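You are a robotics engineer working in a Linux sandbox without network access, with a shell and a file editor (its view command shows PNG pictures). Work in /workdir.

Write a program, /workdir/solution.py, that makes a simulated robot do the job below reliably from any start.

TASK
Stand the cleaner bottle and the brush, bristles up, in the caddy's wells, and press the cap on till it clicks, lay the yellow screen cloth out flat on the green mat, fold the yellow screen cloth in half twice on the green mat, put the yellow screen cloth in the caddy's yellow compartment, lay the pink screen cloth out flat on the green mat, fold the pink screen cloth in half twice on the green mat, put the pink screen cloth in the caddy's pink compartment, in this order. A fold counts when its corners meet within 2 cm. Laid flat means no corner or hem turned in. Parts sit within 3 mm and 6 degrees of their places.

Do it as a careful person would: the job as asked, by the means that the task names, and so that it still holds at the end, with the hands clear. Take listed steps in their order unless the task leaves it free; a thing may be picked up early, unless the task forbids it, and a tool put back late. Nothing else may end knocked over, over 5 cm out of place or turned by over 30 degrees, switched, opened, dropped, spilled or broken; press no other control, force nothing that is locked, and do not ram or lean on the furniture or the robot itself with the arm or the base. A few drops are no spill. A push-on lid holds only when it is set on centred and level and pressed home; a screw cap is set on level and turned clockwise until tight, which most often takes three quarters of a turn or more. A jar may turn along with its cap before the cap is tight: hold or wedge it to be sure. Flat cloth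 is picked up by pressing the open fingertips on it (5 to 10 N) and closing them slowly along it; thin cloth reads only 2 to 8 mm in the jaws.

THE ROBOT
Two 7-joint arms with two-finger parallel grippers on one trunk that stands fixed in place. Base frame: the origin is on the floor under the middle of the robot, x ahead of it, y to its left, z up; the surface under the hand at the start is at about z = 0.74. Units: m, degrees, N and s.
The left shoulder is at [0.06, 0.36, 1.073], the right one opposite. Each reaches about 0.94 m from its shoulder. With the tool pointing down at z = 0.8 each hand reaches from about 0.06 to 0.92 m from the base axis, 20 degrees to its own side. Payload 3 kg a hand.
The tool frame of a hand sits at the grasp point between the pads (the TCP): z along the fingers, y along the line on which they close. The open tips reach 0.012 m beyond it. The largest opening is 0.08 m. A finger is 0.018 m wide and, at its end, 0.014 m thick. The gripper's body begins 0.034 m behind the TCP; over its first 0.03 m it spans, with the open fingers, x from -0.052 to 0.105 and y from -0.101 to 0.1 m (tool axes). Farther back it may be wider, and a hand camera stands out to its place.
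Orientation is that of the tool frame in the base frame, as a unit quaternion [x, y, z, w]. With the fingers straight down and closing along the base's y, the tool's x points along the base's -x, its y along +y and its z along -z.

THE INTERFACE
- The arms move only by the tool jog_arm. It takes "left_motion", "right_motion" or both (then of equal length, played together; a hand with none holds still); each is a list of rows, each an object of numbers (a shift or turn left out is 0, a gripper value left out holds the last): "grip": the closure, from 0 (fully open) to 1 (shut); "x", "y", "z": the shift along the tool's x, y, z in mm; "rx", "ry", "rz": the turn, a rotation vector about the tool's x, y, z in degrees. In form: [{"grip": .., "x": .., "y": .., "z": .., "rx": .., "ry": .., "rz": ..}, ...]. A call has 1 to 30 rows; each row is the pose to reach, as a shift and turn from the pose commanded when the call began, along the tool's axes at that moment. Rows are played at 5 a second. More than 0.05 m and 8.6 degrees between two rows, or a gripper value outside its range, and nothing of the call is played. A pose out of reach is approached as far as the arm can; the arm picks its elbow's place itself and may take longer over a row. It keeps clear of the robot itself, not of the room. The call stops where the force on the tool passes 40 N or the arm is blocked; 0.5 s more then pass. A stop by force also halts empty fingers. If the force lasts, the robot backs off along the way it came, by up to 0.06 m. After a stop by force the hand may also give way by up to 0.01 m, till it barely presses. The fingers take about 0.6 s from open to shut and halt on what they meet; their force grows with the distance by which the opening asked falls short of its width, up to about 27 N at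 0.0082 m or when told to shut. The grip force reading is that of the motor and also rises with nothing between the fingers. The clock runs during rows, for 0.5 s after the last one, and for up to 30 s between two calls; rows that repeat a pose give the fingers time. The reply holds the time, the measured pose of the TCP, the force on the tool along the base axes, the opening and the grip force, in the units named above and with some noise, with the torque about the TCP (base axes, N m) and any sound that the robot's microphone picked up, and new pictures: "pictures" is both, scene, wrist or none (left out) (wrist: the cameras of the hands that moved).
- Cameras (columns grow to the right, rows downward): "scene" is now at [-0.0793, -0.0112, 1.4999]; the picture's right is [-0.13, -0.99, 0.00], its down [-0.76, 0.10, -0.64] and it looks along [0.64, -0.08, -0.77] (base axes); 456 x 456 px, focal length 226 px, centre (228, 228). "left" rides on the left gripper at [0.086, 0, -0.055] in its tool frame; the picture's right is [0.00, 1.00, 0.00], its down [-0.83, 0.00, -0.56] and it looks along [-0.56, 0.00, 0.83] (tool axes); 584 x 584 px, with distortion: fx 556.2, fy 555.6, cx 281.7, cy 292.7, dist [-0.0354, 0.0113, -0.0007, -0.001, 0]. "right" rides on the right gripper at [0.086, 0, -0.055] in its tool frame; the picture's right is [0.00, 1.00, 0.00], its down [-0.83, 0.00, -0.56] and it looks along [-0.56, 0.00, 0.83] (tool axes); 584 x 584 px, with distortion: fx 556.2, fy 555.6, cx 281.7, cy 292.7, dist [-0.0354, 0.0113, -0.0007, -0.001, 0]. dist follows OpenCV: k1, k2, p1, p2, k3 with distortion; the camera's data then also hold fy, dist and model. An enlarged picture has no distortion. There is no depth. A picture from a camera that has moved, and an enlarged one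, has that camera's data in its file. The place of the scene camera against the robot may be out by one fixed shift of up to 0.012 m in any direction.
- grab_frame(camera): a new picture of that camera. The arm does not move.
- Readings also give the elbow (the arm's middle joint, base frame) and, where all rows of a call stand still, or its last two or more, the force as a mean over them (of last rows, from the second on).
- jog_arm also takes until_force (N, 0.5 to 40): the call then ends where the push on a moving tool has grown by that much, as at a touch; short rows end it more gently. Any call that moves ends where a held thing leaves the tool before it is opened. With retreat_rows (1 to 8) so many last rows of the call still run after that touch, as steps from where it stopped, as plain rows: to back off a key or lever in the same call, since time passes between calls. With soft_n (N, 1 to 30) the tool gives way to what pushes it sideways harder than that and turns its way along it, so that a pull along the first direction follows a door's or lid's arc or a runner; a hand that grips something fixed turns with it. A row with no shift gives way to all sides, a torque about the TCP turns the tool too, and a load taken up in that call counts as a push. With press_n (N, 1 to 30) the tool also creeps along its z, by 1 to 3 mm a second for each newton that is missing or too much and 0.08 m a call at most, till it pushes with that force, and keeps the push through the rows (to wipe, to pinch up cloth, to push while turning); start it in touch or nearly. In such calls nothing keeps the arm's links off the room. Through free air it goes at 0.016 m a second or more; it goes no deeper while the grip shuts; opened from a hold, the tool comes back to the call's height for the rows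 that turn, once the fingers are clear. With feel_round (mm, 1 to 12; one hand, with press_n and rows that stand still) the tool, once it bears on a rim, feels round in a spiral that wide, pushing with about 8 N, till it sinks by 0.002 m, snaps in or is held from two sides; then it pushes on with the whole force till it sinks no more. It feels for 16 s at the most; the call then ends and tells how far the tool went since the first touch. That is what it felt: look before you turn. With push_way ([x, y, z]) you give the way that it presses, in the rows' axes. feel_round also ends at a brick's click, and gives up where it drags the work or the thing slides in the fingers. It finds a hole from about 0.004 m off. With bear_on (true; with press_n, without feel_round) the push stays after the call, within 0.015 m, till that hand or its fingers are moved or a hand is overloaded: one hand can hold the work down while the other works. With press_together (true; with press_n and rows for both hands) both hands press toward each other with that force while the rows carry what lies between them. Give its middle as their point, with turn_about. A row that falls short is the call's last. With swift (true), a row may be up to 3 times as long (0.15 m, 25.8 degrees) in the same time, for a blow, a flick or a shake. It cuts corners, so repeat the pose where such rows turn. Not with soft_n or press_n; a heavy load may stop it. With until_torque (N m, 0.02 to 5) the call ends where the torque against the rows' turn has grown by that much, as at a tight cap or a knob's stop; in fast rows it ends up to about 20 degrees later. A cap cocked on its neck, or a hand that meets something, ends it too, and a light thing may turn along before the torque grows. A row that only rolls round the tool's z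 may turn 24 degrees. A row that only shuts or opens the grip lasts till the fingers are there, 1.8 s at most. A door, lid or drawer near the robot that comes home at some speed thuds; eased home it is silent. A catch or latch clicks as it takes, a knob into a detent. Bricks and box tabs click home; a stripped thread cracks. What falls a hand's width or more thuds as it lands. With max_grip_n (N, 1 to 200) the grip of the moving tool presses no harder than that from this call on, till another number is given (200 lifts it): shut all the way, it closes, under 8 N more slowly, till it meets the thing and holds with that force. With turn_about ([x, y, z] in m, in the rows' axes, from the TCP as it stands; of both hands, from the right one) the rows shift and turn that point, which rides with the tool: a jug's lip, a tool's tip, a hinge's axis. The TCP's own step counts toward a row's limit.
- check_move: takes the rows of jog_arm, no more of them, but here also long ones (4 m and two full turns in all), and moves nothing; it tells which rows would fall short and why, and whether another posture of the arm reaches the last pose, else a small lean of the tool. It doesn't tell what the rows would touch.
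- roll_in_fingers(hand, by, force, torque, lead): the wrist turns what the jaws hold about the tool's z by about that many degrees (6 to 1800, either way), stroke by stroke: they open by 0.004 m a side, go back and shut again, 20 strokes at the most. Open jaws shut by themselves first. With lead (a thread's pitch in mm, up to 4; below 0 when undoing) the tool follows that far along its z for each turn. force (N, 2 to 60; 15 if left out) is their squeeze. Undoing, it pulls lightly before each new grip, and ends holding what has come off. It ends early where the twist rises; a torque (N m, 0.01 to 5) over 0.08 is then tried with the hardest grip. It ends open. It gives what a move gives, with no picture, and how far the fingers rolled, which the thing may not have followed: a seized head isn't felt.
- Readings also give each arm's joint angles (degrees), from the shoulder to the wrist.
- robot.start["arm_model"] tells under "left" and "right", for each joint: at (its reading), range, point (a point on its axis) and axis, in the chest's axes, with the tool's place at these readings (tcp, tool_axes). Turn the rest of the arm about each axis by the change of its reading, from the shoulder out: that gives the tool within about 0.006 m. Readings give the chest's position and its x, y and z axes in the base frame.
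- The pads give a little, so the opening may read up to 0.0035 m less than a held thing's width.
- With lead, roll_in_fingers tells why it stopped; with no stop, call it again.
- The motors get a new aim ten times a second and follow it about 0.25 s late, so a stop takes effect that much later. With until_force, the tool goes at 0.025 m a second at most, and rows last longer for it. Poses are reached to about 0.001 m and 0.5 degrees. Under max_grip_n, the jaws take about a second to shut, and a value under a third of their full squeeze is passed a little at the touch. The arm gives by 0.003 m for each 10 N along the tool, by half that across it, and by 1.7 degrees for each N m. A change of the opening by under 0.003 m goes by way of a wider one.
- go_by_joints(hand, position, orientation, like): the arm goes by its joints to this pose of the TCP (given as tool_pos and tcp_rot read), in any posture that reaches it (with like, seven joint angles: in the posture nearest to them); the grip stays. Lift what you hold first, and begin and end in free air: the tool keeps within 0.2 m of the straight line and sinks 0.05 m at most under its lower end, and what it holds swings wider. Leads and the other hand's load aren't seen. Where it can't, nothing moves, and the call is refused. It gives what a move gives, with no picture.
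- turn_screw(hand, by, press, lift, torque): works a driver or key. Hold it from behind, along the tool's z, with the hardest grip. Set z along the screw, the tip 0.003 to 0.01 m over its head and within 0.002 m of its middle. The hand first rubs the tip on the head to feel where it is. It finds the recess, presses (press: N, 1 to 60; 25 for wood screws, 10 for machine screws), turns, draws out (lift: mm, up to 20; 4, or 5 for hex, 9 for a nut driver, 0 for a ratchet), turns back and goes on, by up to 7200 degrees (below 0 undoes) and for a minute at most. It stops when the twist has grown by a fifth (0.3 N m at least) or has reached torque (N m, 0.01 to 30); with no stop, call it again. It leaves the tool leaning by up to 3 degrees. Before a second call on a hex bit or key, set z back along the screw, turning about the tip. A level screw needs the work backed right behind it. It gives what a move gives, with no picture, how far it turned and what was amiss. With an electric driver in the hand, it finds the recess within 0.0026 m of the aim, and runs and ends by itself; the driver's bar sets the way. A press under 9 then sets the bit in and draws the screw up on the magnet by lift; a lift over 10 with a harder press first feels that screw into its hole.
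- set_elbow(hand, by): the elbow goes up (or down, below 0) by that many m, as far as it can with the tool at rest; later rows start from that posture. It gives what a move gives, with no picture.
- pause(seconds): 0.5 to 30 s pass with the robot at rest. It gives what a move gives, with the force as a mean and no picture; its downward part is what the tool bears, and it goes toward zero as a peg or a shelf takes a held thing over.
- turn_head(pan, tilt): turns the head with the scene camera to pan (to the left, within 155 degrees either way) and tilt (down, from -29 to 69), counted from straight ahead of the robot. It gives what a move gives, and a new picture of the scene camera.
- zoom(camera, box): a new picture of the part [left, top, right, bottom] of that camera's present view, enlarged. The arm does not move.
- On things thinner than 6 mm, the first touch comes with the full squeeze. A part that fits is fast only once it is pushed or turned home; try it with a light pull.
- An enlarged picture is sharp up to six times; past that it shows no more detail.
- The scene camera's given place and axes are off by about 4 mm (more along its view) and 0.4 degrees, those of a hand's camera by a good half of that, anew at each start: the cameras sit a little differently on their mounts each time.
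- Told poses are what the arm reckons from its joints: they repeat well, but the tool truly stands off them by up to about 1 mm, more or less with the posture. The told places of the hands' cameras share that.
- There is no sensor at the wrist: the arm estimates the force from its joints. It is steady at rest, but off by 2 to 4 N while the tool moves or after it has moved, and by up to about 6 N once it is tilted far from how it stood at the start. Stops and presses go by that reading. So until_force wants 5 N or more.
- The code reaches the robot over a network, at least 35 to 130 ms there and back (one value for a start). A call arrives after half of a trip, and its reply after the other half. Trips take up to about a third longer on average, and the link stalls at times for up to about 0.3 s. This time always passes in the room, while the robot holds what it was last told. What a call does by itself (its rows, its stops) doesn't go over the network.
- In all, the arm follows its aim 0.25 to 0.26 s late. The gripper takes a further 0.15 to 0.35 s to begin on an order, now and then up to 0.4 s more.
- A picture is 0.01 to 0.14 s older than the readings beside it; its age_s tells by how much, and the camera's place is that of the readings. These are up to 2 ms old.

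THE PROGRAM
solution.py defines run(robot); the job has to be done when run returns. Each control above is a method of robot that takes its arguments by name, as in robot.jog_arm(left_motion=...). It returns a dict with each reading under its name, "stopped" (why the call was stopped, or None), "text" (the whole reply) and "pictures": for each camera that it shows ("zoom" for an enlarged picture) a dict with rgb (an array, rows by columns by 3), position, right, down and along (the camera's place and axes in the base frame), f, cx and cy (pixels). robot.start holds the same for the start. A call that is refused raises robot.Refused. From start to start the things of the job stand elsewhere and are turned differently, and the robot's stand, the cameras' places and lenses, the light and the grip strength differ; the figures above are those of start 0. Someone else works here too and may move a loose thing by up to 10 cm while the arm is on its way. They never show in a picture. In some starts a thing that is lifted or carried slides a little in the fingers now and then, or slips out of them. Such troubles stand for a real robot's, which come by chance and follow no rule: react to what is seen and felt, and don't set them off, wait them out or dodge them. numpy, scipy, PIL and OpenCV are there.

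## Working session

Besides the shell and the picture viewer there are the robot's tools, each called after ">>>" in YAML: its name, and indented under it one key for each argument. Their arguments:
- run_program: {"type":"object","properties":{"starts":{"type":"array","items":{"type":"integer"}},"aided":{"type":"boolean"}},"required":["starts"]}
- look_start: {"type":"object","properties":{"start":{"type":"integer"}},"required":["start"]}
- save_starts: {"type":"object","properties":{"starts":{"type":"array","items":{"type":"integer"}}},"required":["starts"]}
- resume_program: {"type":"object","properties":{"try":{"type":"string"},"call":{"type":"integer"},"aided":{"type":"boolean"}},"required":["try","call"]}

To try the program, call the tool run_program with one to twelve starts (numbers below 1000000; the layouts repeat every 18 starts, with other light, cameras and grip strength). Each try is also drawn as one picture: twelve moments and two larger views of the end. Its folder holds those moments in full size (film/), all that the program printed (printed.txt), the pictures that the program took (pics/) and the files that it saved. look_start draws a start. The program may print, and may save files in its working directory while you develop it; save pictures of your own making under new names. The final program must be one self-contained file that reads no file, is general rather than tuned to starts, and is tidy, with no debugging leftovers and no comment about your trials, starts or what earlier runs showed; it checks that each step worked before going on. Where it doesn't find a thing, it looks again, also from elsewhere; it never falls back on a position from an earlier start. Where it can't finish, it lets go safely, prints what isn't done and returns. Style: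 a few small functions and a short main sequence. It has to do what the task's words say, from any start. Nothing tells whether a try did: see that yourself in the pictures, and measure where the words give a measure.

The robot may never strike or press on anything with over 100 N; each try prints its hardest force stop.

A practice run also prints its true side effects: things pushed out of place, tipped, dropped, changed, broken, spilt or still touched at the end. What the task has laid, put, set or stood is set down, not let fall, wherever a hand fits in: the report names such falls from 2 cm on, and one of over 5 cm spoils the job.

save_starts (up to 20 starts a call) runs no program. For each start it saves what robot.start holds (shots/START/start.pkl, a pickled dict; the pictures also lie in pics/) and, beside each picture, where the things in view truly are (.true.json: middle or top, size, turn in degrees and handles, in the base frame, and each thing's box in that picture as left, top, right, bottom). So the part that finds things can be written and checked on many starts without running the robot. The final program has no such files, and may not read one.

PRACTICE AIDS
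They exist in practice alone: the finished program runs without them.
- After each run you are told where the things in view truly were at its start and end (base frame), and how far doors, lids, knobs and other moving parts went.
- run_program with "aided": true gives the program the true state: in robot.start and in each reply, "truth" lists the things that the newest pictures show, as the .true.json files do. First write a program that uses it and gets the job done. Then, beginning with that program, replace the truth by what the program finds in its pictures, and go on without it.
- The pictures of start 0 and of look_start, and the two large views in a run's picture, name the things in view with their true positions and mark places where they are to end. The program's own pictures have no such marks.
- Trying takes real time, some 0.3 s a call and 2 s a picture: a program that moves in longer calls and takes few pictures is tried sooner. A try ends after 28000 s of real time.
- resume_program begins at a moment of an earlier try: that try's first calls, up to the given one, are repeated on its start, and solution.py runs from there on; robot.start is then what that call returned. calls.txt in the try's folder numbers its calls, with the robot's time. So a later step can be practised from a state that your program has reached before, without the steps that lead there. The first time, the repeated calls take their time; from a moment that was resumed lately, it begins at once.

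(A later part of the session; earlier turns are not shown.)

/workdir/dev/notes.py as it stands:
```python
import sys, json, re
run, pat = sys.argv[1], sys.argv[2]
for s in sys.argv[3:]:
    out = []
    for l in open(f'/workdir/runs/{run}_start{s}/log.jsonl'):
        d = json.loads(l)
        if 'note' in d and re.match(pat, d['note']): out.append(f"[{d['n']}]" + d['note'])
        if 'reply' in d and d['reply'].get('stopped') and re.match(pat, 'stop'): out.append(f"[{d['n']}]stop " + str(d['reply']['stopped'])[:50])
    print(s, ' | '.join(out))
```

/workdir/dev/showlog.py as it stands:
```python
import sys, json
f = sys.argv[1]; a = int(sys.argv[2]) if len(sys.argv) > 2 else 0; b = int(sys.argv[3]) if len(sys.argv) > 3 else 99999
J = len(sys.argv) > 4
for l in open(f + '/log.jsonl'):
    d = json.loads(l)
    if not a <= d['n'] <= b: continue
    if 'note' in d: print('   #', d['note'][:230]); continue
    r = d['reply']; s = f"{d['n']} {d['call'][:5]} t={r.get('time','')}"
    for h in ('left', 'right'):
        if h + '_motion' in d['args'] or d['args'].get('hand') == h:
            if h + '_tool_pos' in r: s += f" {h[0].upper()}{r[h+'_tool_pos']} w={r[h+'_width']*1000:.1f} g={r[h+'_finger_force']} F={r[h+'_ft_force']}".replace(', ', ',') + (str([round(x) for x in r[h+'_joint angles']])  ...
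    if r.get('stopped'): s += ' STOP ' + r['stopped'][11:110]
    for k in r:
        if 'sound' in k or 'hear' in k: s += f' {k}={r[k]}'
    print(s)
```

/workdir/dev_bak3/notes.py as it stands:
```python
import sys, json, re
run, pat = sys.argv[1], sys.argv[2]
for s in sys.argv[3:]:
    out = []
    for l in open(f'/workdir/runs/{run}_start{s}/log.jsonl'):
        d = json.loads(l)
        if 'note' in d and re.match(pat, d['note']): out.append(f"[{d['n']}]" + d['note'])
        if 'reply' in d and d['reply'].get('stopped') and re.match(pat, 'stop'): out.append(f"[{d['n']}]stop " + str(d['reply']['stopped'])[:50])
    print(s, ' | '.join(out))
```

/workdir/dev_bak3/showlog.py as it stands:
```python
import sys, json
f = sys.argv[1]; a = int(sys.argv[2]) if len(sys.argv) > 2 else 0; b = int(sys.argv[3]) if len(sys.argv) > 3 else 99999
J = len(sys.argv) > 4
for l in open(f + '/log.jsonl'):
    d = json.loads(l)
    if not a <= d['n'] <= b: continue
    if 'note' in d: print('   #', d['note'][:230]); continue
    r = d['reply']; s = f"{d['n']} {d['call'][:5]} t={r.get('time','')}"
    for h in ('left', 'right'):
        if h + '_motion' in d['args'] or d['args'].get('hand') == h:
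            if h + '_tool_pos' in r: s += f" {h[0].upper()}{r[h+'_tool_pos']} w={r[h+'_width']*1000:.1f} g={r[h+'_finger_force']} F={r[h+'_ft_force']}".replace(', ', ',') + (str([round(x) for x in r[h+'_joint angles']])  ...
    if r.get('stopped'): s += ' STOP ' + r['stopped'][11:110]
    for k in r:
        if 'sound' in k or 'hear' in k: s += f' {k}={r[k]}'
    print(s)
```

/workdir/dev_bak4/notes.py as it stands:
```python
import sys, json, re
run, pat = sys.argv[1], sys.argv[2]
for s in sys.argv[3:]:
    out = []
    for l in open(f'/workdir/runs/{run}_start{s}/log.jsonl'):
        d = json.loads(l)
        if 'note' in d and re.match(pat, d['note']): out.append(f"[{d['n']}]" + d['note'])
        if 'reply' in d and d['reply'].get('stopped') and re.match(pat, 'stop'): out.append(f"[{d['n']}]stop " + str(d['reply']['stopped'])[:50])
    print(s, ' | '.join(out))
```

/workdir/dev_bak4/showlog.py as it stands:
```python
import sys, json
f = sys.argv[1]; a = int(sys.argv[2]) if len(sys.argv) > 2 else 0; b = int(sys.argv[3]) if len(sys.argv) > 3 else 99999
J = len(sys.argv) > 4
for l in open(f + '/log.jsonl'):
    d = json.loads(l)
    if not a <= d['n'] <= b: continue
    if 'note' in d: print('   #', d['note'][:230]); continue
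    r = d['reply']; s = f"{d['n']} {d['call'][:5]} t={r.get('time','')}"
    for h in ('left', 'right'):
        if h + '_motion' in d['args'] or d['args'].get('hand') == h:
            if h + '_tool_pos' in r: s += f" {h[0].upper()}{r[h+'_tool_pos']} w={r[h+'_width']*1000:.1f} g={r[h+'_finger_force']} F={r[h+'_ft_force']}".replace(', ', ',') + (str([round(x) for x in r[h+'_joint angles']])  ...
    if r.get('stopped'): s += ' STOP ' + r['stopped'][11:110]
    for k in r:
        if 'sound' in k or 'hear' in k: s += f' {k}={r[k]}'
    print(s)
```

```bash
cd /workdir && python3 dev/notes.py 039 'stop' 36 39 40 42 44 45 47 | cut -c1-900; python3 dev/showlog.py runs/039_start44 92 104 | cut -c1-220; python3 dev/showlog.py runs/039_start42 179 182 | cut -c1-220;  python3 dev/showlog.py runs/039_start36 122 128 | cut -c1-220
```

```text
36 [10]stop stopped in row 6 (right hand): the force on the to | [12]stop stopped in row 9 (right hand): the force on the to | [21]stop stopped in row 10 (right hand): the force on the t | [31]stop stopped in row 10 (right hand): the force on the t | [32]stop stopped in row 5 (right hand): it sank and bears a | [52]stop stopped in row 7 (left hand): the force on the too | [60]stop stopped in row 12 (left hand): the held thing left | [63]stop stopped in row 7 (left hand): the force on the too | [74]stop stopped in row 4 (right hand): the force on the to | [85]stop stopped in row 4 (right hand): the force on the to | [96]stop stopped in row 3 (left hand): the force on the too | [114]stop stopped in row 3 (left hand): the held thing left  | [147]stop stopped in row 3 (right hand): the force on the to | [164]stop stopped in row 4 (right hand): the force on the to
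39 [10]stop stopped in row 10 (right hand): the force on the t | [19]stop stopped in row 5 (right hand): the force on the to | [21]stop stopped in row 4 (right hand): the force on the to | [23]stop stopped in row 4 (right hand): the force on the to | [25]stop stopped in row 4 (right hand): the force on the to | [27]stop stopped in row 3 (right hand): the force on the to | [29]stop stopped in row 3 (right hand): the force on the to | [31]stop stopped in row 3 (right hand): the force on the to | [33]stop stopped in row 3 (right hand): the force on the to | [35]stop stopped in row 3 (right hand): the force on the to | [37]stop stopped in row 3 (right hand): the force on the to | [39]stop stopped in row 4 (right hand): the force on the to | [41]stop stopped in row 3 (right hand): the force on the to | [43]stop stopped in row 3 (right hand): the force on the to | [45]stop stopped in row 3 (ri
40 [10]stop stopped in row 10 (right hand): the force on the t | [19]stop stopped in row 10 (right hand): the force on the t | [29]stop stopped in row 8 (right hand): the force on the to | [30]stop stopped in row 5 (right hand): it sank and bears a | [36]stop stopped in row 8 (left hand): the force on the too | [37]stop stopped in row 7 (left hand): the force on the too | [38]stop stopped in row 7 (left hand): the force on the too | [61]stop stopped in row 8 (right hand): the force on the to | [72]stop stopped in row 6 (left hand): the force on the too | [75]stop stopped in row 12 (left hand): the force on the to | [83]stop stopped in row 7 (left hand): the force on the too | [94]stop stopped in row 11 (right hand): the force on the t | [105]stop stopped in row 3 (left hand): the force on the too | [144]stop stopped in row 6 (left hand): the force on the too | [155]stop stopped in row 4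 
42 [10]stop stopped in row 5 (right hand): the force on the to | [12]stop stopped in row 9 (right hand): the force on the to | [21]stop stopped in row 10 (right hand): the force on the t | [31]stop stopped in row 8 (right hand): the force on the to | [32]stop stopped in row 5 (right hand): it sank and bears a | [60]stop stopped in row 6 (left hand): the force on the too | [71]stop stopped in row 3 (left hand): the force on the too | [122]stop stopped in row 8 (left hand): the force on the too | [133]stop stopped in row 4 (left hand): the force on the too | [144]stop stopped in row 3 (left hand): the force on the too | [155]stop stopped in row 6 (left hand): the force on the too | [166]stop stopped in row 3 (left hand): the force on the too
44 [10]stop stopped in row 10 (right hand): the force on the t | [19]stop stopped in row 10 (right hand): the force on the t | [28]stop stopped in row 10 (right hand): the force on the t | [34]stop stopped in row 7 (left hand): the force on the too | [35]stop stopped in row 8 (left hand): the force on the too | [37]stop stopped in row 2 (left hand): the force on the too | [46]stop stopped in row 12 (left hand): the held thing left | [56]stop stopped in row 12 (left hand): the held thing left | [69]stop stopped in row 9 (left hand): the force on the too | [72]stop stopped in row 12 (right hand): the force on the t | [80]stop stopped in row 5 (left hand): the force on the too | [88]stop stopped in row 12 (right hand): the held thing lef | [92]stop stopped in row 4 (left hand): the force on the too | [103]stop stopped in row 4 (left hand): the force on the too
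45 [10]stop stopped in row 10 (right hand): the force on the t | [19]stop stopped in row 10 (right hand): the force on the t | [29]stop stopped in row 9 (right hand): the force on the to | [30]stop stopped in row 5 (right hand): it sank and bears a | [36]stop stopped in row 12 (left hand): the force on the to | [59]stop stopped in row 4 (right hand): the force on the to | [91]stop stopped in row 3 (right hand): the force on the to | [112]stop stopped in row 5 (right hand): the force on the to | [123]stop stopped in row 3 (left hand): the force on the too | [134]stop stopped in row 3 (right hand): the force on the to | [145]stop stopped in row 3 (left hand): the force on the too | [156]stop stopped in row 3 (right hand): the force on the to | [167]stop stopped in row 3 (right hand): the force on the to | [185]stop stopped in row 5 (right hand): the arm was blocked | [186]stop stopped in r
47 [10]stop stopped in row 10 (right hand): the force on the t | [19]stop stopped in row 10 (right hand): the force on the t | [29]stop stopped in row 10 (right hand): the force on the t | [30]stop stopped in row 5 (right hand): it sank and bears a | [47]stop stopped in row 12 (left hand): the held thing left | [50]stop stopped in row 4 (left hand): the force on the too | [80]stop stopped in row 3 (left hand): the force on the too | [91]stop stopped in row 4 (left hand): the force on the too | [110]stop stopped in row 5 (right hand): the arm was blocked | [111]stop stopped in row 14 (right hand): the arm was blocke | [113]stop stopped in row 2 (right hand): the arm was blocked | [114]stop stopped in row 2 (left hand): the arm was blocked  | [115]stop stopped in row 2 (left hand): the arm was blocked  | [124]stop stopped in row 8 (right hand): the arm was blocked | [125]stop stopped in ro
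92 jog_a t=222.4 L[0.7949,0.1335,1.0411] w=2.9 g=25.8 F=[0.6,-2.3,0.2] R[0.7959,-0.1187,1.0406] w=3.2 g=17.8 F=[0.7,2.0,2.3] STOP row 4 (left hand): the force on the tool changed by as much as was asked; the commanded po
   # gap 0.234 0.252 run 0.28 0.0029 0.0032
93 jog_a t=226.3 L[0.5165,0.1332,0.7696] w=2.9 g=25.6 F=[0.1,-2.1,0.1] R[0.5168,-0.1162,0.7704] w=3.2 g=18.1 F=[0.8,1.5,0.4]
94 jog_a t=227.7 L[0.515,0.1327,0.7573] w=2.9 g=26.0 F=[-1.0,-1.7,9.0] R[0.5143,-0.1153,0.758] w=3.2 g=18.4 F=[1.1,1.4,9.0]
   # down [0.513, 0.132] [0.513, -0.115] [-1.0, -0.0]
95 jog_a t=231.7 L[0.4647,0.1336,0.7541] w=79.4 g=0.0 F=[1.6,-0.3,3.8] R[0.4644,-0.1155,0.7551] w=80.0 g=0.1 F=[4.8,0.2,5.2]
96 jog_a t=233.5 L[0.4652,0.1331,0.8327] w=79.6 g=0.1 F=[-0.4,-0.8,0.4] R[0.4652,-0.1165,0.8326] w=80.0 g=0.0 F=[0.2,-0.9,1.4]
97 jog_a t=236.5 L[0.5778,-0.0614,1.1639] w=79.6 g=0.1 F=[0.3,-0.6,-1.1] R[0.4507,-0.3528,1.0311] w=80.0 g=0.0 F=[1.1,0.7,0.1]
   # shape 7 yellow 0.51 [33, 130, 230, 237, 286, 292] [392, 234, 149, 201] 90
   # seen 7 yellow 0.51 a0.50 m90 [[0.588, -0.105, 0.75], [0.617, -0.099, 0.764], [0.617, 0.13, 0.741], [0.492, 0.164, 0.745]] [0.3919999897480011, 0.23399999737739563, 0.14900000393390656, 0.20100000500679016] 236
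   # act 7 h0.9
98 jog_a t=240.3 L[0.451,0.1297,0.8221] w=55.6 g=0.1 F=[0.3,-0.6,-0.5] R[0.4955,-0.0928,0.8222] w=56.0 g=0.2 F=[0.3,-0.6,1.1]
99 jog_a t=242.1 L[0.4499,0.129,0.7605] w=55.6 g=0.0 F=[0.4,-0.7,-0.6] R[0.4946,-0.0919,0.7594] w=56.0 g=0.0 F=[1.8,0.8,1.0]
100 jog_a t=246.3 L[0.4715,0.1352,0.7546] w=12.3 g=2.5 F=[0.1,-0.1,7.9] R[0.514,-0.0802,0.755] w=13.3 g=0.0 F=[-1.1,0.0,5.8]
101 jog_a t=248.5 L[0.4704,0.1362,0.7824] w=4.2 g=26.2 F=[0.9,-1.2,-0.2] R[0.5133,-0.081,0.7826] w=4.0 g=26.1 F=[1.1,2.1,0.0]
102 jog_a t=251.9 L[0.7943,0.1204,1.0399] w=4.2 g=25.7 F=[-0.5,-1.6,0.1] R[0.7959,-0.1006,1.0406] w=3.9 g=26.4 F=[0.3,0.1,2.1]
103 jog_a t=253.4 L[0.7947,0.128,1.0398] w=4.2 g=26.2 F=[0.4,-2.8,-0.1] R[0.7957,-0.1081,1.0406] w=3.9 g=25.8 F=[0.2,2.3,2.3] STOP row 4 (left hand): the force on the tool changed by as much as was asked; the commanded p
   # gap 0.22 0.236 run 0.28 0.0042 0.0039
104 jog_a t=257.2 L[0.5158,0.1247,0.7719] w=4.2 g=25.5 F=[0.9,-1.2,-0.3] R[0.5171,-0.1075,0.7695] w=3.9 g=26.0 F=[0.9,1.8,1.8]
179 jog_a t=482.1 L[0.7207,0.1049,0.8317] w=69.7 g=0.0 F=[0.7,-1.9,-0.1] R[0.5351,-0.0824,0.8315] w=69.9 g=0.1 F=[0.3,-0.3,1.1]
180 jog_a t=484.7 L[0.5955,-0.0176,1.0985] w=79.8 g=0.0 F=[1.1,-1.5,0.3] R[0.4489,-0.3141,1.0299] w=79.8 g=0.1 F=[0.5,-1.7,1.8]
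   # shape 16 pink 0.52 [8, 11, 289, 293, 295, 299] [146, 298, 149, 298] 6
   # seen 16 pink 0.52 a0.51 m6 [[0.646, 0.201, 0.741], [0.436, -0.006, 0.744], [0.436, 0.002, 0.745], [0.641, 0.211, 0.741]] [0.1459999978542328, 0.2980000078678131, 0.14900000393390656, 0.2980000078678131] 485
   # act 16 fold2
181 jog_a t=487.9 L[0.5557,0.0806,0.8611] w=79.8 g=0.2 F=[0.3,-1.0,0.2] R[0.6116,-0.0203,0.8419] w=79.8 g=0.1 F=[0.2,-2.5,-0.1]
   # MISS 0.0798 0.0798
182 jog_a t=490.6 L[0.5908,-0.0072,1.099] w=79.8 g=0.1 F=[1.4,-1.7,0.8] R[0.4482,-0.3145,1.0283] w=79.8 g=0.0 F=[0.7,-1.8,1.9]
   # shape 17 pink 0.52 [8, 11, 289, 293, 295, 299] [147, 297, 149, 298] 7
   # seen 17 pink 0.52 a0.51 m7 [[0.646, 0.201, 0.741], [0.436, -0.006, 0.744], [0.436, 0.002, 0.745], [0.641, 0.211, 0.741]] [0.1469999998807907, 0.296999990940094, 0.14900000393390656, 0.2980000078678131] 491
   # act 17 fold2
122 jog_a t=320.5 R[0.69,-0.4464,1.1224] w=79.9 g=0.2 F=[1.8,-1.7,-1.3]
   # act 9 stow
123 jog_a t=323.0 L[0.4782,0.0487,1.0476] w=43.7 g=0.1 F=[2.4,-0.9,-1.5] R[0.5392,-0.1189,0.9535] w=44.0 g=0.0 F=[0.5,-1.3,-1.4]
124 jog_a t=326.5 R[0.5573,-0.1259,0.9253] w=11.8 g=0.0 F=[2.0,0.7,0.1]
125 jog_a t=328.7 R[0.557,-0.1254,0.9329] w=0.0 g=7.4 F=[-0.6,0.4,-1.5]
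   # held 0.0
126 jog_a t=332.4 R[0.5434,-0.1371,0.8944] w=44.0 g=0.1 F=[0.2,0.4,-0.1]
127 jog_a t=333.3 R[0.5426,-0.1372,0.8344] w=44.0 g=0.1 F=[-1.1,-0.8,-0.5]
128 jog_a t=336.1 L[0.5574,-0.0582,1.0989] w=79.5 g=0.1 F=[2.8,0.6,0.7] R[0.4515,-0.4641,1.0311] w=79.9 g=0.1 F=[0.4,0.5,-2.7]
   # shape 10 yellow 0.26 [3, 6, 7, 26, 27, 29] [145, 155, 156, 147] 6
   # seen 10 yellow 0.26 a0.26 m6 [[0.604, 0.078, 0.741], [0.628, 0.067, 0.741], [0.632, 0.072, 0.742], [0.63, 0.073, 0.744]] [0.14499999582767487, 0.1550000011920929, 0.15600000321865082, 0.1469999998807907] 336
   # act 10 stow
```

```bash
cd /workdir && python3 - <<'E'
import json, re, glob, collections
for s in range(36, 48):
    for l in open(f'runs/039_start{s}/log.jsonl'):
        d = json.loads(l)
        if 'reply' not in d: continue
        t = d['reply']['text']
        m = re.search(r'[^\n]*(fell short|falls short|out of reach|kept|clear of|blocked)[^\n]*', t)
        if m: print(s, d['n'], [round(v, 2) for v in d['reply']['left_tool_pos']], [round(v, 2) for v in d['reply']['right_tool_pos']], m[0][:230])
E
```

```text
36 41 [0.53, -0.22, 1.16] [0.45, -0.46, 1.03] left hand out of reach, approached as far as the arm can: row 21 (row 21: the arm is stretched; short by 0.011 m and 1.0 degrees)
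36 57 [0.58, -0.06, 1.16] [0.45, -0.46, 1.03] left hand out of reach, approached as far as the arm can: row 9 (row 9: the arm is stretched; short by 0.004 m and 0.0 degrees)
36 79 [0.58, -0.06, 1.16] [0.45, -0.46, 1.03] left hand out of reach, approached as far as the arm can: row 10 (row 10: the arm is stretched; short by 0.007 m and 0.0 degrees)
36 101 [0.58, -0.06, 1.16] [0.45, -0.46, 1.03] left hand out of reach, approached as far as the arm can: row 10 (row 10: the arm is stretched; short by 0.008 m and 1.0 degrees)
36 123 [0.48, 0.05, 1.05] [0.54, -0.12, 0.95] right hand out of reach, approached as far as the arm can: row 9 (row 9: the arm would meet the other arm; short by 0.004 m and 0.0 degrees)
36 129 [0.46, 0.07, 1.04] [0.47, -0.08, 0.92] right hand out of reach, approached as far as the arm can: row 10 (row 10: the arm would meet the other arm; short by 0.04 m and 1.0 degrees)
36 135 [0.46, 0.07, 1.04] [0.48, -0.08, 0.92] right hand out of reach, approached as far as the arm can: row 10 (row 10: the arm would meet the other arm; short by 0.041 m and 1.0 degrees)
36 150 [0.68, -0.01, 0.76] [0.62, -0.1, 0.76] left hand out of reach, approached as far as the arm can: row 7 (row 7: joint 1, 2 at its end (1 is at the shoulder); short by 0.004 m and 0.0 degrees)
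36 152 [0.66, -0.03, 0.92] [0.57, -0.21, 0.89] left hand out of reach, approached as far as the arm can: row 3 (row 3: joint 1 at its end (1 is at the shoulder); short by 0.012 m and 2.0 degrees)
36 153 [0.66, -0.03, 0.92] [0.55, -0.25, 0.91] left hand out of reach, approached as far as the arm can: row 1 (row 1: joint 1 at its end (1 is at the shoulder); short by 0.044 m and 6.0 degrees)
36 154 [0.66, -0.03, 0.92] [0.54, -0.28, 0.93] left hand out of reach, approached as far as the arm can: row 1 (row 1: joint 1 at its end (1 is at the shoulder); short by 0.044 m and 6.0 degrees)
36 155 [0.66, -0.03, 0.93] [0.53, -0.3, 0.94] left hand out of reach, approached as far as the arm can: row 1 (row 1: joint 1 at its end (1 is at the shoulder); short by 0.044 m and 6.0 degrees)
36 156 [0.66, -0.03, 0.93] [0.52, -0.33, 0.95] left hand out of reach, approached as far as the arm can: row 1 (row 1: joint 1 at its end (1 is at the shoulder); short by 0.041 m and 5.0 degrees)
36 157 [0.66, -0.03, 0.93] [0.51, -0.35, 0.96] left hand out of reach, approached as far as the arm can: row 1 (row 1: joint 1 at its end (1 is at the shoulder); short by 0.043 m and 6.0 degrees)
36 158 [0.66, -0.03, 0.93] [0.5, -0.36, 0.97] left hand out of reach, approached as far as the arm can: row 1 (row 1: joint 1 at its end (1 is at the shoulder); short by 0.044 m and 6.0 degrees)
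36 169 [0.54, -0.02, 1.06] [0.45, -0.35, 0.98] left hand out of reach, approached as far as the arm can: row 8 (row 8: joint 1 at its end (1 is at the shoulder); short by 0.02 m and 2.0 degrees)
36 177 [0.58, -0.04, 0.97] [0.45, -0.46, 1.03] left hand out of reach, approached as far as the arm can: row 4 (row 4: joint 1 at its end (1 is at the shoulder); short by 0.016 m and 3.0 degrees)
36 178 [0.58, -0.04, 0.97] [0.45, -0.46, 1.03] left hand out of reach, approached as far as the arm can: row 1 (row 1: joint 1 at its end (1 is at the shoulder); short by 0.042 m and 6.0 degrees)
36 179 [0.58, -0.04, 0.97] [0.45, -0.46, 1.03] left hand out of reach, approached as far as the arm can: row 1 (row 1: joint 1 at its end (1 is at the shoulder); short by 0.041 m and 6.0 degrees)
36 180 [0.58, -0.04, 0.97] [0.45, -0.46, 1.03] left hand out of reach, approached as far as the arm can: row 1 (row 1: joint 1 at its end (1 is at the shoulder); short by 0.041 m and 6.0 degrees)
36 181 [0.58, -0.04, 0.98] [0.45, -0.46, 1.03] left hand out of reach, approached as far as the arm can: row 1 (row 1: joint 1 at its end (1 is at the shoulder); short by 0.041 m and 6.0 degrees)
36 182 [0.58, -0.04, 0.98] [0.45, -0.46, 1.03] left hand out of reach, approached as far as the arm can: row 1 (row 1: joint 1 at its end (1 is at the shoulder); short by 0.04 m and 5.0 degrees)
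36 183 [0.58, -0.04, 0.98] [0.45, -0.46, 1.03] left hand out of reach, approached as far as the arm can: row 1 (row 1: joint 1 at its end (1 is at the shoulder); short by 0.04 m and 5.0 degrees)
36 184 [0.58, -0.04, 0.98] [0.45, -0.46, 1.03] left hand out of reach, approached as far as the arm can: row 1 (row 1: joint 1 at its end (1 is at the shoulder); short by 0.014 m and 5.0 degrees)
36 185 [0.58, -0.03, 0.98] [0.45, -0.46, 1.03] left hand out of reach, approached as far as the arm can: row 1 (row 1: joint 1 at its end (1 is at the shoulder); short by 0.037 m and 6.0 degrees)
36 186 [0.58, -0.03, 0.98] [0.45, -0.46, 1.03] left hand out of reach, approached as far as the arm can: row 1 (row 1: joint 1 at its end (1 is at the shoulder); short by 0.04 m and 5.0 degrees)
36 187 [0.58, -0.03, 0.99] [0.45, -0.46, 1.03] left hand out of reach, approached as far as the arm can: row 1 (row 1: joint 1 at its end (1 is at the shoulder); short by 0.039 m and 5.0 degrees)
36 188 [0.58, -0.03, 0.99] [0.45, -0.46, 1.03] left hand out of reach, approached as far as the arm can: row 1 (row 1: joint 1 at its end (1 is at the shoulder); short by 0.039 m and 5.0 degrees)
36 189 [0.58, -0.03, 0.99] [0.45, -0.46, 1.03] left hand out of reach, approached as far as the arm can: row 1 (row 1: joint 1 at its end (1 is at the shoulder); short by 0.038 m and 5.0 degrees)
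36 190 [0.58, -0.03, 1.0] [0.45, -0.46, 1.03] left hand out of reach, approached as far as the arm can: row 1 (row 1: joint 1 at its end (1 is at the shoulder); short by 0.038 m and 5.0 degrees)
36 191 [0.59, -0.03, 1.0] [0.45, -0.46, 1.03] left hand out of reach, approached as far as the arm can: row 1 (row 1: joint 1 at its end (1 is at the shoulder); short by 0.037 m and 5.0 degrees)
36 196 [0.54, -0.07, 1.16] [0.45, -0.46, 1.03] left hand out of reach, approached as far as the arm can: row 12 (row 12: joint 1 at its end (1 is at the shoulder); short by 0.02 m and 1.0 degrees)
36 197 [0.53, -0.08, 1.09] [0.45, -0.46, 1.03] left hand out of reach, approached as far as the arm can: row 3 (row 3: joint 1 at its end (1 is at the shoulder); short by 0.01 m and 0.0 degrees)
36 200 [0.53, -0.08, 0.86] [0.45, -0.46, 1.03] left hand out of reach, approached as far as the arm can: row 1 (row 1: joint 1 at its end (1 is at the shoulder); short by 0.018 m and 2.0 degrees)
36 201 [0.53, -0.08, 0.86] [0.45, -0.46, 1.03] left hand out of reach, approached as far as the arm can: row 1 (row 1: joint 1 at its end (1 is at the shoulder); short by 0.041 m and 3.0 degrees)
36 202 [0.53, -0.08, 0.86] [0.45, -0.46, 1.03] left hand out of reach, approached as far as the arm can: row 1 (row 1: joint 1 at its end (1 is at the shoulder); short by 0.041 m and 3.0 degrees)
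36 203 [0.53, -0.08, 0.86] [0.45, -0.46, 1.03] left hand out of reach, approached as far as the arm can: row 1 (row 1: joint 1 at its end (1 is at the shoulder); short by 0.04 m and 3.0 degrees)
36 204 [0.53, -0.08, 0.86] [0.45, -0.46, 1.03] left hand out of reach, approached as far as the arm can: row 1 (row 1: joint 1 at its end (1 is at the shoulder); short by 0.04 m and 3.0 degrees)
36 205 [0.53, -0.08, 0.86] [0.45, -0.46, 1.03] left hand out of reach, approached as far as the arm can: row 1 (row 1: joint 1 at its end (1 is at the shoulder); short by 0.04 m and 3.0 degrees)
36 206 [0.53, -0.08, 0.86] [0.45, -0.46, 1.03] left hand out of reach, approached as far as the arm can: row 1 (row 1: joint 1 at its end (1 is at the shoulder); short by 0.04 m and 3.0 degrees)
36 211 [0.54, -0.07, 1.12] [0.45, -0.46, 1.03] left hand out of reach, approached as far as the arm can: row 10 (row 10: joint 1 at its end (1 is at the shoulder); short by 0.008 m and 0.0 degrees)
36 212 [0.53, -0.08, 1.1] [0.45, -0.46, 1.03] left hand out of reach, approached as far as the arm can: row 2 (row 2: joint 1 at its end (1 is at the shoulder); short by 0.011 m and 0.0 degrees)
36 215 [0.53, -0.08, 0.85] [0.45, -0.46, 1.03] left hand out of reach, approached as far as the arm can: row 1 (row 1: joint 1 at its end (1 is at the shoulder); short by 0.021 m and 2.0 degrees)
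36 216 [0.53, -0.08, 0.86] [0.45, -0.46, 1.03] left hand out of reach, approached as far as the arm can: row 1 (row 1: joint 1 at its end (1 is at the shoulder); short by 0.042 m and 3.0 degrees)
36 217 [0.54, -0.08, 0.86] [0.45, -0.46, 1.03] left hand out of reach, approached as far as the arm can: row 1 (row 1: joint 1 at its end (1 is at the shoulder); short by 0.042 m and 3.0 degrees)
36 218 [0.54, -0.08, 0.86] [0.45, -0.46, 1.03] left hand out of reach, approached as far as the arm can: row 1 (row 1: joint 1 at its end (1 is at the shoulder); short by 0.042 m and 3.0 degrees)
36 219 [0.54, -0.08, 0.86] [0.45, -0.46, 1.03] left hand out of reach, approached as far as the arm can: row 1 (row 1: joint 1 at its end (1 is at the shoulder); short by 0.042 m and 3.0 degrees)
36 220 [0.54, -0.08, 0.86] [0.45, -0.46, 1.03] left hand out of reach, approached as far as the arm can: row 1 (row 1: joint 1 at its end (1 is at the shoulder); short by 0.041 m and 3.0 degrees)
36 221 [0.54, -0.08, 0.86] [0.45, -0.46, 1.03] left hand out of reach, approached as far as the arm can: row 1 (row 1: joint 1 at its end (1 is at the shoulder); short by 0.041 m and 3.0 degrees)
36 224 [0.59, -0.06, 0.76] [0.45, -0.46, 1.03] left hand out of reach, approached as far as the arm can: row 1 (row 1: joint 1, 2 at its end (1 is at the shoulder); short by 0.0 m and 0.0 degrees)
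36 226 [0.59, -0.06, 0.8] [0.45, -0.46, 1.03] left hand out of reach, approached as far as the arm can: row 1 (row 1: joint 1, 2 at its end (1 is at the shoulder); short by 0.032 m and 3.0 degrees)
36 227 [0.59, -0.06, 0.8] [0.45, -0.46, 1.03] left hand out of reach, approached as far as the arm can: row 1 (row 1: joint 1, 2 at its end (1 is at the shoulder); short by 0.042 m and 4.0 degrees)
36 228 [0.59, -0.06, 0.81] [0.45, -0.46, 1.03] left hand out of reach, approached as far as the arm can: row 1 (row 1: joint 1, 2 at its end (1 is at the shoulder); short by 0.033 m and 3.0 degrees)
36 229 [0.59, -0.06, 0.82] [0.45, -0.46, 1.03] left hand out of reach, approached as far as the arm can: row 1 (row 1: joint 1, 2 at its end (1 is at the shoulder); short by 0.042 m and 4.0 degrees)
36 230 [0.59, -0.06, 0.82] [0.45, -0.46, 1.03] left hand out of reach, approached as far as the arm can: row 1 (row 1: joint 1 at its end (1 is at the shoulder); short by 0.041 m and 4.0 degrees)
36 231 [0.59, -0.06, 0.82] [0.45, -0.46, 1.03] left hand out of reach, approached as far as the arm can: row 1 (row 1: joint 1 at its end (1 is at the shoulder); short by 0.041 m and 4.0 degrees)
36 232 [0.59, -0.06, 0.82] [0.45, -0.46, 1.03] left hand out of reach, approached as far as the arm can: row 1 (row 1: joint 1 at its end (1 is at the shoulder); short by 0.04 m and 4.0 degrees)
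36 233 [0.59, -0.06, 0.82] [0.45, -0.46, 1.03] left hand out of reach, approached as far as the arm can: row 1 (row 1: joint 1 at its end (1 is at the shoulder); short by 0.003 m and 5.0 degrees)
36 234 [0.59, -0.06, 0.82] [0.45, -0.46, 1.03] left hand out of reach, approached as far as the arm can: row 1 (row 1: joint 1 at its end (1 is at the shoulder); short by 0.045 m and 5.0 degrees)
36 235 [0.59, -0.06, 0.83] [0.45, -0.46, 1.03] left hand out of reach, approached as far as the arm can: row 1 (row 1: joint 1, 2 at its end (1 is at the shoulder); short by 0.041 m and 4.0 degrees)
36 236 [0.59, -0.06, 0.83] [0.45, -0.46, 1.03] left hand out of reach, approached as far as the arm can: row 1 (row 1: joint 1 at its end (1 is at the shoulder); short by 0.041 m and 4.0 degrees)
36 237 [0.59, -0.06, 0.83] [0.45, -0.46, 1.03] left hand out of reach, approached as far as the arm can: row 1 (row 1: joint 1 at its end (1 is at the shoulder); short by 0.041 m and 4.0 degrees)
36 238 [0.59, -0.06, 0.83] [0.45, -0.46, 1.03] left hand out of reach, approached as far as the arm can: row 1 (row 1: joint 1 at its end (1 is at the shoulder); short by 0.041 m and 4.0 degrees)
36 239 [0.59, -0.06, 0.83] [0.45, -0.46, 1.03] left hand out of reach, approached as far as the arm can: row 1 (row 1: joint 1 at its end (1 is at the shoulder); short by 0.041 m and 4.0 degrees)
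36 240 [0.59, -0.06, 0.83] [0.45, -0.46, 1.03] left hand out of reach, approached as far as the arm can: row 1 (row 1: joint 1 at its end (1 is at the shoulder); short by 0.041 m and 4.0 degrees)
36 241 [0.59, -0.06, 0.83] [0.45, -0.46, 1.03] left hand out of reach, approached as far as the arm can: row 1 (row 1: joint 1 at its end (1 is at the shoulder); short by 0.035 m and 5.0 degrees)
36 242 [0.59, -0.06, 0.83] [0.45, -0.46, 1.03] left hand out of reach, approached as far as the arm can: row 1 (row 1: joint 1 at its end (1 is at the shoulder); short by 0.044 m and 5.0 degrees)
36 243 [0.59, -0.06, 0.83] [0.45, -0.46, 1.03] left hand out of reach, approached as far as the arm can: row 1 (row 1: joint 1 at its end (1 is at the shoulder); short by 0.04 m and 4.0 degrees)
36 244 [0.59, -0.06, 0.84] [0.45, -0.46, 1.03] left hand out of reach, approached as far as the arm can: row 1 (row 1: joint 1 at its end (1 is at the shoulder); short by 0.04 m and 4.0 degrees)
36 245 [0.59, -0.06, 0.84] [0.45, -0.46, 1.03] left hand out of reach, approached as far as the arm can: row 1 (row 1: joint 1 at its end (1 is at the shoulder); short by 0.045 m and 4.0 degrees)
36 246 [0.59, -0.06, 0.84] [0.45, -0.46, 1.03] left hand out of reach, approached as far as the arm can: row 1 (row 1: joint 1 at its end (1 is at the shoulder); short by 0.044 m and 4.0 degrees)
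36 247 [0.59, -0.06, 0.84] [0.45, -0.46, 1.03] left hand out of reach, approached as far as the arm can: row 1 (row 1: joint 1 at its end (1 is at the shoulder); short by 0.044 m and 4.0 degrees)
36 248 [0.59, -0.06, 0.84] [0.45, -0.46, 1.03] left hand out of reach, approached as far as the arm can: row 1 (row 1: joint 1 at its end (1 is at the shoulder); short by 0.044 m and 4.0 degrees)
36 253 [0.55, -0.08, 0.93] [0.45, -0.46, 1.03] left hand out of reach, approached as far as the arm can: row 6 (row 6: joint 1 at its end (1 is at the shoulder); short by 0.044 m and 0.0 degrees)
36 254 [0.54, -0.08, 0.95] [0.45, -0.46, 1.03] left hand out of reach, approached as far as the arm can: row 2 (row 2: joint 1 at its end (1 is at the shoulder); short by 0.012 m and 0.0 degrees)
36 257 [0.54, -0.08, 0.84] [0.45, -0.46, 1.03] left hand out of reach, approached as far as the arm can: row 1 (row 1: joint 1, 2 at its end (1 is at the shoulder); short by 0.032 m and 3.0 degrees)
36 258 [0.54, -0.08, 0.85] [0.45, -0.46, 1.03] left hand out of reach, approached as far as the arm can: row 1 (row 1: joint 1 at its end (1 is at the shoulder); short by 0.042 m and 3.0 degrees)
36 259 [0.54, -0.08, 0.85] [0.45, -0.46, 1.03] left hand out of reach, approached as far as the arm can: row 1 (row 1: joint 1 at its end (1 is at the shoulder); short by 0.043 m and 3.0 degrees)
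< truncated lines 79-110 >
....31, 1.03] left hand out of reach, approached as far as the arm can: row 5 (row 5: the arm is stretched; short by 0.019 m and 0.0 degrees)
42 208 [0.59, -0.0, 1.23] [0.45, -0.31, 1.03] left hand out of reach, approached as far as the arm can: row 2 (row 2: the arm is stretched; short by 0.01 m and 0.0 degrees)
42 213 [0.64, 0.05, 1.23] [0.45, -0.31, 1.03] left hand out of reach, approached as far as the arm can: row 5 (row 5: the arm is stretched; short by 0.013 m and 0.0 degrees)
42 214 [0.58, -0.02, 1.23] [0.45, -0.31, 1.03] left hand out of reach, approached as far as the arm can: row 3 (row 3: the arm is stretched; short by 0.031 m and 0.0 degrees)
43 127 [0.56, 0.2, 0.76] [0.63, 0.11, 0.76] left hand out of reach, approached as far as the arm can: row 3 (row 3: joint 3 at its end (1 is at the shoulder); short by 0.002 m and 7.0 degrees)
43 128 [0.57, 0.2, 0.76] [0.63, 0.12, 0.76] left hand out of reach, approached as far as the arm can: row 7 (row 7: joint 3 at its end (1 is at the shoulder); short by 0.005 m and 0.0 degrees)
43 129 [0.57, 0.2, 0.76] [0.63, 0.12, 0.79] left hand out of reach, approached as far as the arm can: row 1 (row 1: joint 3 at its end (1 is at the shoulder); short by 0.036 m and 0.0 degrees)
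43 130 [0.57, 0.22, 0.77] [0.62, 0.08, 0.82] left hand out of reach, approached as far as the arm can: row 1 (row 1: joint 3 at its end (1 is at the shoulder); short by 0.039 m and 5.0 degrees)
43 131 [0.57, 0.22, 0.77] [0.6, 0.05, 0.84] left hand out of reach, approached as far as the arm can: row 1 (row 1: joint 3 at its end (1 is at the shoulder); short by 0.042 m and 5.0 degrees)
43 132 [0.57, 0.23, 0.77] [0.59, 0.02, 0.85] left hand out of reach, approached as far as the arm can: row 1 (row 1: joint 3 at its end (1 is at the shoulder); short by 0.042 m and 5.0 degrees)
43 133 [0.56, 0.2, 0.77] [0.58, -0.0, 0.87] left hand out of reach, approached as far as the arm can: row 1 (row 1: joint 3 at its end (1 is at the shoulder); short by 0.034 m and 5.0 degrees)
43 134 [0.56, 0.2, 0.77] [0.56, -0.03, 0.88] left hand out of reach, approached as far as the arm can: row 1 (row 1: joint 3 at its end (1 is at the shoulder); short by 0.042 m and 5.0 degrees)
43 135 [0.56, 0.2, 0.77] [0.55, -0.05, 0.9] left hand out of reach, approached as far as the arm can: row 1 (row 1: joint 3 at its end (1 is at the shoulder); short by 0.042 m and 5.0 degrees)
43 136 [0.56, 0.2, 0.77] [0.54, -0.07, 0.91] left hand out of reach, approached as far as the arm can: row 1 (row 1: joint 3 at its end (1 is at the shoulder); short by 0.042 m and 5.0 degrees)
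43 137 [0.56, 0.2, 0.77] [0.53, -0.1, 0.93] left hand out of reach, approached as far as the arm can: row 1 (row 1: joint 3 at its end (1 is at the shoulder); short by 0.009 m and 4.0 degrees)
43 138 [0.56, 0.2, 0.78] [0.52, -0.12, 0.94] left hand out of reach, approached as far as the arm can: row 1 (row 1: joint 3 at its end (1 is at the shoulder); short by 0.04 m and 6.0 degrees)
43 139 [0.56, 0.2, 0.78] [0.52, -0.13, 0.95] left hand out of reach, approached as far as the arm can: row 1 (row 1: joint 3 at its end (1 is at the shoulder); short by 0.042 m and 5.0 degrees)
43 140 [0.56, 0.2, 0.78] [0.51, -0.14, 0.96] left hand out of reach, approached as far as the arm can: row 1 (row 1: joint 3 at its end (1 is at the shoulder); short by 0.041 m and 5.0 degrees)
43 141 [0.56, 0.2, 0.78] [0.5, -0.15, 0.96] left hand out of reach, approached as far as the arm can: row 1 (row 1: joint 3 at its end (1 is at the shoulder); short by 0.041 m and 5.0 degrees)
43 142 [0.56, 0.2, 0.78] [0.5, -0.16, 0.97] left hand out of reach, approached as far as the arm can: row 1 (row 1: joint 3 at its end (1 is at the shoulder); short by 0.041 m and 5.0 degrees)
43 143 [0.56, 0.2, 0.78] [0.49, -0.17, 0.97] left hand out of reach, approached as far as the arm can: row 1 (row 1: joint 3 at its end (1 is at the shoulder); short by 0.04 m and 5.0 degrees)
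43 144 [0.56, 0.2, 0.79] [0.49, -0.18, 0.98] left hand out of reach, approached as far as the arm can: row 1 (row 1: joint 3 at its end (1 is at the shoulder); short by 0.04 m and 5.0 degrees)
43 145 [0.56, 0.2, 0.79] [0.48, -0.2, 0.99] left hand out of reach, approached as far as the arm can: row 1 (row 1: joint 3 at its end (1 is at the shoulder); short by 0.034 m and 6.0 degrees)
43 146 [0.56, 0.2, 0.79] [0.48, -0.2, 0.99] left hand out of reach, approached as far as the arm can: row 1 (row 1: joint 3 at its end (1 is at the shoulder); short by 0.042 m and 6.0 degrees)
43 147 [0.56, 0.2, 0.79] [0.48, -0.21, 1.0] left hand out of reach, approached as far as the arm can: row 1 (row 1: joint 3 at its end (1 is at the shoulder); short by 0.037 m and 4.0 degrees)
43 163 [0.74, 0.25, 1.1] [0.73, 0.02, 1.09] right hand out of reach, approached as far as the arm can: row 15 (row 15: the arm is stretched; short by 0.012 m and 0.0 degrees)
43 171 [0.58, 0.17, 0.77] [0.56, -0.01, 0.76] left hand out of reach, approached as far as the arm can: row 2 (row 2: the arm would meet the other arm; short by 0.008 m and 0.0 degrees)
43 173 [0.56, 0.17, 0.76] [0.54, -0.01, 0.76] stopped in row 5 (left hand): the arm was blocked (arm near the other arm); the commanded pose is now the measured one
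44 85 [0.57, -0.06, 1.17] [0.45, -0.35, 1.03] left hand out of reach, approached as far as the arm can: row 9 (row 9: the arm is stretched; short by 0.003 m and 0.0 degrees)
44 97 [0.58, -0.06, 1.16] [0.45, -0.35, 1.03] left hand out of reach, approached as far as the arm can: row 9 (row 9: the arm is stretched; short by 0.006 m and 0.0 degrees)
44 109 [0.57, -0.05, 1.16] [0.45, -0.33, 1.01] left hand out of reach, approached as far as the arm can: row 1 (row 1: joint 4 at its end (1 is at the shoulder); short by 0.029 m and 2.0 degrees)
44 110 [0.57, -0.06, 1.16] [0.45, -0.34, 1.02] left hand out of reach, approached as far as the arm can: row 1 (row 1: joint 4 at its end (1 is at the shoulder); short by 0.012 m and 0.0 degrees)
44 111 [0.57, -0.06, 1.16] [0.46, -0.32, 1.0] left hand out of reach, approached as far as the arm can: row 1 (row 1: joint 4 at its end (1 is at the shoulder); short by 0.043 m and 3.0 degrees)
44 112 [0.56, -0.06, 1.16] [0.45, -0.33, 1.01] left hand out of reach, approached as far as the arm can: row 1 (row 1: joint 4 at its end (1 is at the shoulder); short by 0.01 m and 0.0 degrees)
44 113 [0.56, -0.06, 1.16] [0.46, -0.31, 0.99] left hand out of reach, approached as far as the arm can: row 1 (row 1: joint 4 at its end (1 is at the shoulder); short by 0.04 m and 3.0 degrees)
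44 114 [0.55, -0.07, 1.16] [0.46, -0.33, 1.01] left hand out of reach, approached as far as the arm can: row 1 (row 1: joint 4 at its end (1 is at the shoulder); short by 0.008 m and 0.0 degrees)
44 115 [0.55, -0.06, 1.16] [0.47, -0.31, 0.99] left hand out of reach, approached as far as the arm can: row 1 (row 1: joint 4 at its end (1 is at the shoulder); short by 0.04 m and 3.0 degrees)
44 116 [0.55, -0.07, 1.16] [0.46, -0.33, 1.01] left hand out of reach, approached as far as the arm can: row 1 (row 1: joint 4 at its end (1 is at the shoulder); short by 0.008 m and 0.0 degrees)
44 117 [0.55, -0.07, 1.16] [0.46, -0.33, 1.01] left hand out of reach, approached as far as the arm can: row 1 (row 1: joint 4 at its end (1 is at the shoulder); short by 0.04 m and 4.0 degrees)
44 118 [0.55, -0.07, 1.16] [0.45, -0.35, 1.03] left hand out of reach, approached as far as the arm can: row 1 (row 1: joint 4 at its end (1 is at the shoulder); short by 0.019 m and 1.0 degrees)
44 119 [0.55, -0.07, 1.16] [0.45, -0.35, 1.03] left hand out of reach, approached as far as the arm can: row 1 (row 1: joint 4 at its end (1 is at the shoulder); short by 0.019 m and 5.0 degrees)
44 120 [0.55, -0.07, 1.16] [0.45, -0.35, 1.03] left hand out of reach, approached as far as the arm can: row 1 (row 1: joint 4 at its end (1 is at the shoulder); short by 0.018 m and 3.0 degrees)
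44 121 [0.55, -0.07, 1.16] [0.45, -0.35, 1.03] left hand out of reach, approached as far as the arm can: row 1 (row 1: joint 4 at its end (1 is at the shoulder); short by 0.042 m and 3.0 degrees)
45 184 [0.49, 0.09, 0.77] [0.58, 0.01, 0.76] left hand out of reach, approached as far as the arm can: row 2 (row 2: the arm would meet the other arm; short by 0.008 m and 0.0 degrees)
45 185 [0.49, 0.09, 0.76] [0.58, 0.0, 0.76] stopped in row 5 (right hand): the arm was blocked (forearm on the other arm); the commanded pose is now the measured one
45 186 [0.5, 0.08, 0.76] [0.59, -0.0, 0.76] stopped in row 15 (left hand): the arm was blocked; the commanded pose is now the measured one
45 188 [0.49, 0.08, 0.76] [0.59, 0.0, 0.76] stopped in row 2 (left hand): the arm was blocked (arm near the other arm); the commanded pose is now the measured one
45 189 [0.49, 0.08, 0.76] [0.59, 0.0, 0.76] stopped in row 2 (left hand): the arm was blocked (arm near the other arm); the commanded pose is now the measured one
46 138 [0.51, 0.03, 1.1] [0.45, -0.19, 1.03] left hand out of reach, approached as far as the arm can: row 1 (row 1: joint 1 at its end (1 is at the shoulder); short by 0.035 m and 0.0 degrees)
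47 106 [0.57, -0.01, 1.05] [0.45, -0.3, 1.01] left hand out of reach, approached as far as the arm can: row 7 (row 7: the arm would meet the other arm; short by 0.014 m and 2.0 degrees)
47 109 [0.49, 0.08, 0.77] [0.57, 0.0, 0.76] left hand out of reach, approached as far as the arm can: row 2 (row 2: the arm would meet the other arm; short by 0.01 m and 0.0 degrees)
47 110 [0.49, 0.08, 0.76] [0.58, -0.0, 0.76] stopped in row 5 (right hand): the arm was blocked (forearm on the other arm); the commanded pose is now the measured one
47 111 [0.49, 0.08, 0.76] [0.58, -0.0, 0.76] stopped in row 14 (right hand): the arm was blocked (forearm on the other arm); the commanded pose is now the measured one
47 113 [0.49, 0.08, 0.76] [0.58, -0.0, 0.76] stopped in row 2 (right hand): the arm was blocked (forearm on the other arm); the commanded pose is now the measured one
47 114 [0.49, 0.08, 0.76] [0.58, -0.0, 0.76] stopped in row 2 (left hand): the arm was blocked (arm near the other arm); the commanded pose is now the measured one
47 115 [0.49, 0.08, 0.76] [0.58, -0.0, 0.76] stopped in row 2 (left hand): the arm was blocked (arm near the other arm); the commanded pose is now the measured one
47 117 [0.49, 0.08, 0.76] [0.58, -0.0, 0.76] left hand out of reach, approached as far as the arm can: row 2 (row 2: the arm would meet the other arm; short by 0.007 m and 0.0 degrees)
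47 120 [0.52, 0.02, 1.01] [0.49, -0.22, 0.96] left hand out of reach, approached as far as the arm can: row 6 (row 6: the arm would meet the other arm; short by 0.005 m and 1.0 degrees)
47 123 [0.5, 0.08, 0.78] [0.58, -0.01, 0.76] left hand out of reach, approached as far as the arm can: row 2 (row 2: the arm would meet the other arm; short by 0.017 m and 0.0 degrees)
47 124 [0.5, 0.07, 0.76] [0.58, -0.01, 0.76] stopped in row 8 (right hand): the arm was blocked (forearm on the other arm); the commanded pose is now the measured one
47 125 [0.5, 0.07, 0.76] [0.59, -0.01, 0.76] stopped in row 13 (right hand): the arm was blocked (forearm on the other arm); the commanded pose is now the measured one
47 126 [0.5, 0.07, 0.76] [0.59, -0.01, 0.76] stopped in row 9 (left hand): the arm was blocked (forearm on the other arm); the commanded pose is now the measured one
47 127 [0.5, 0.07, 0.76] [0.59, -0.01, 0.76] stopped in row 2 (left hand): the arm was blocked (arm near the other arm); the commanded pose is now the measured one
47 128 [0.5, 0.07, 0.76] [0.59, -0.01, 0.76] stopped in row 2 (left hand): the arm was blocked (arm near the other arm); the commanded pose is now the measured one
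47 129 [0.5, 0.07, 0.76] [0.59, -0.01, 0.76] stopped in row 2 (left hand): the arm was blocked (arm near the other arm); the commanded pose is now the measured one
47 131 [0.5, 0.07, 0.76] [0.59, -0.01, 0.76] left hand out of reach, approached as far as the arm can: row 2 (row 2: the arm would meet the other arm; short by 0.004 m and 0.0 degrees)
47 134 [0.52, 0.01, 1.01] [0.5, -0.22, 0.97] left hand out of reach, approached as far as the arm can: row 6 (row 6: the arm would meet the other arm; short by 0.004 m and 1.0 degrees)
47 230 [0.42, 0.16, 0.76] [0.42, -0.11, 0.76] stopped in row 1 (left hand): the arm was blocked (arm near the other arm); the commanded pose is now the measured one
47 231 [0.42, 0.16, 0.76] [0.42, -0.11, 0.76] stopped in row 2 (left hand): the arm was blocked (arm near the other arm); the commanded pose is now the measured one
47 232 [0.42, 0.16, 0.76] [0.42, -0.11, 0.76] stopped in row 1 (left hand): the arm was blocked (arm near the other arm); the commanded pose is now the measured one
47 268 [0.56, -0.01, 1.05] [0.45, -0.3, 1.01] left hand out of reach, approached as far as the arm can: row 7 (row 7: the arm would meet the other arm; short by 0.014 m and 2.0 degrees)
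47 271 [0.49, 0.08, 0.77] [0.58, -0.0, 0.76] left hand out of reach, approached as far as the arm can: row 2 (row 2: the arm would meet the other arm; short by 0.005 m and 0.0 degrees)
47 273 [0.49, 0.08, 0.76] [0.58, -0.0, 0.76] stopped in row 2 (left hand): the arm was blocked (forearm on the other arm); the commanded pose is now the measured one
47 274 [0.49, 0.08, 0.76] [0.58, -0.0, 0.76] stopped in row 2 (left hand): the arm was blocked (arm near the other arm); the commanded pose is now the measured one
47 275 [0.49, 0.08, 0.76] [0.58, -0.0, 0.76] stopped in row 2 (left hand): the arm was blocked (arm near the other arm); the commanded pose is now the measured one
47 277 [0.49, 0.08, 0.76] [0.58, -0.0, 0.76] left hand out of reach, approached as far as the arm can: row 2 (row 2: the arm would meet the other arm; short by 0.004 m and 0.0 degrees)
47 280 [0.52, 0.02, 1.01] [0.49, -0.22, 0.97] left hand out of reach, approached as far as the arm can: row 6 (row 6: the arm would meet the other arm; short by 0.005 m and 1.0 degrees)
47 283 [0.49, 0.08, 0.78] [0.58, 0.0, 0.76] left hand out of reach, approached as far as the arm can: row 2 (row 2: the arm would meet the other arm; short by 0.017 m and 0.0 degrees)
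47 284 [0.49, 0.08, 0.77] [0.58, 0.0, 0.76] stopped in row 5 (right hand): the arm was blocked; the commanded pose is now the measured one
47 285 [0.49, 0.08, 0.76] [0.58, -0.0, 0.76] stopped in row 4 (right hand): the arm was blocked; the commanded pose is now the measured one
47 286 [0.49, 0.08, 0.76] [0.59, -0.0, 0.76] stopped in row 13 (right hand): the arm was blocked (forearm on the other arm); the commanded pose is now the measured one
47 289 [0.49, 0.08, 0.77] [0.59, -0.0, 0.76] left hand out of reach, approached as far as the arm can: row 2 (row 2: the arm would meet the other arm; short by 0.004 m and 0.0 degrees)
```

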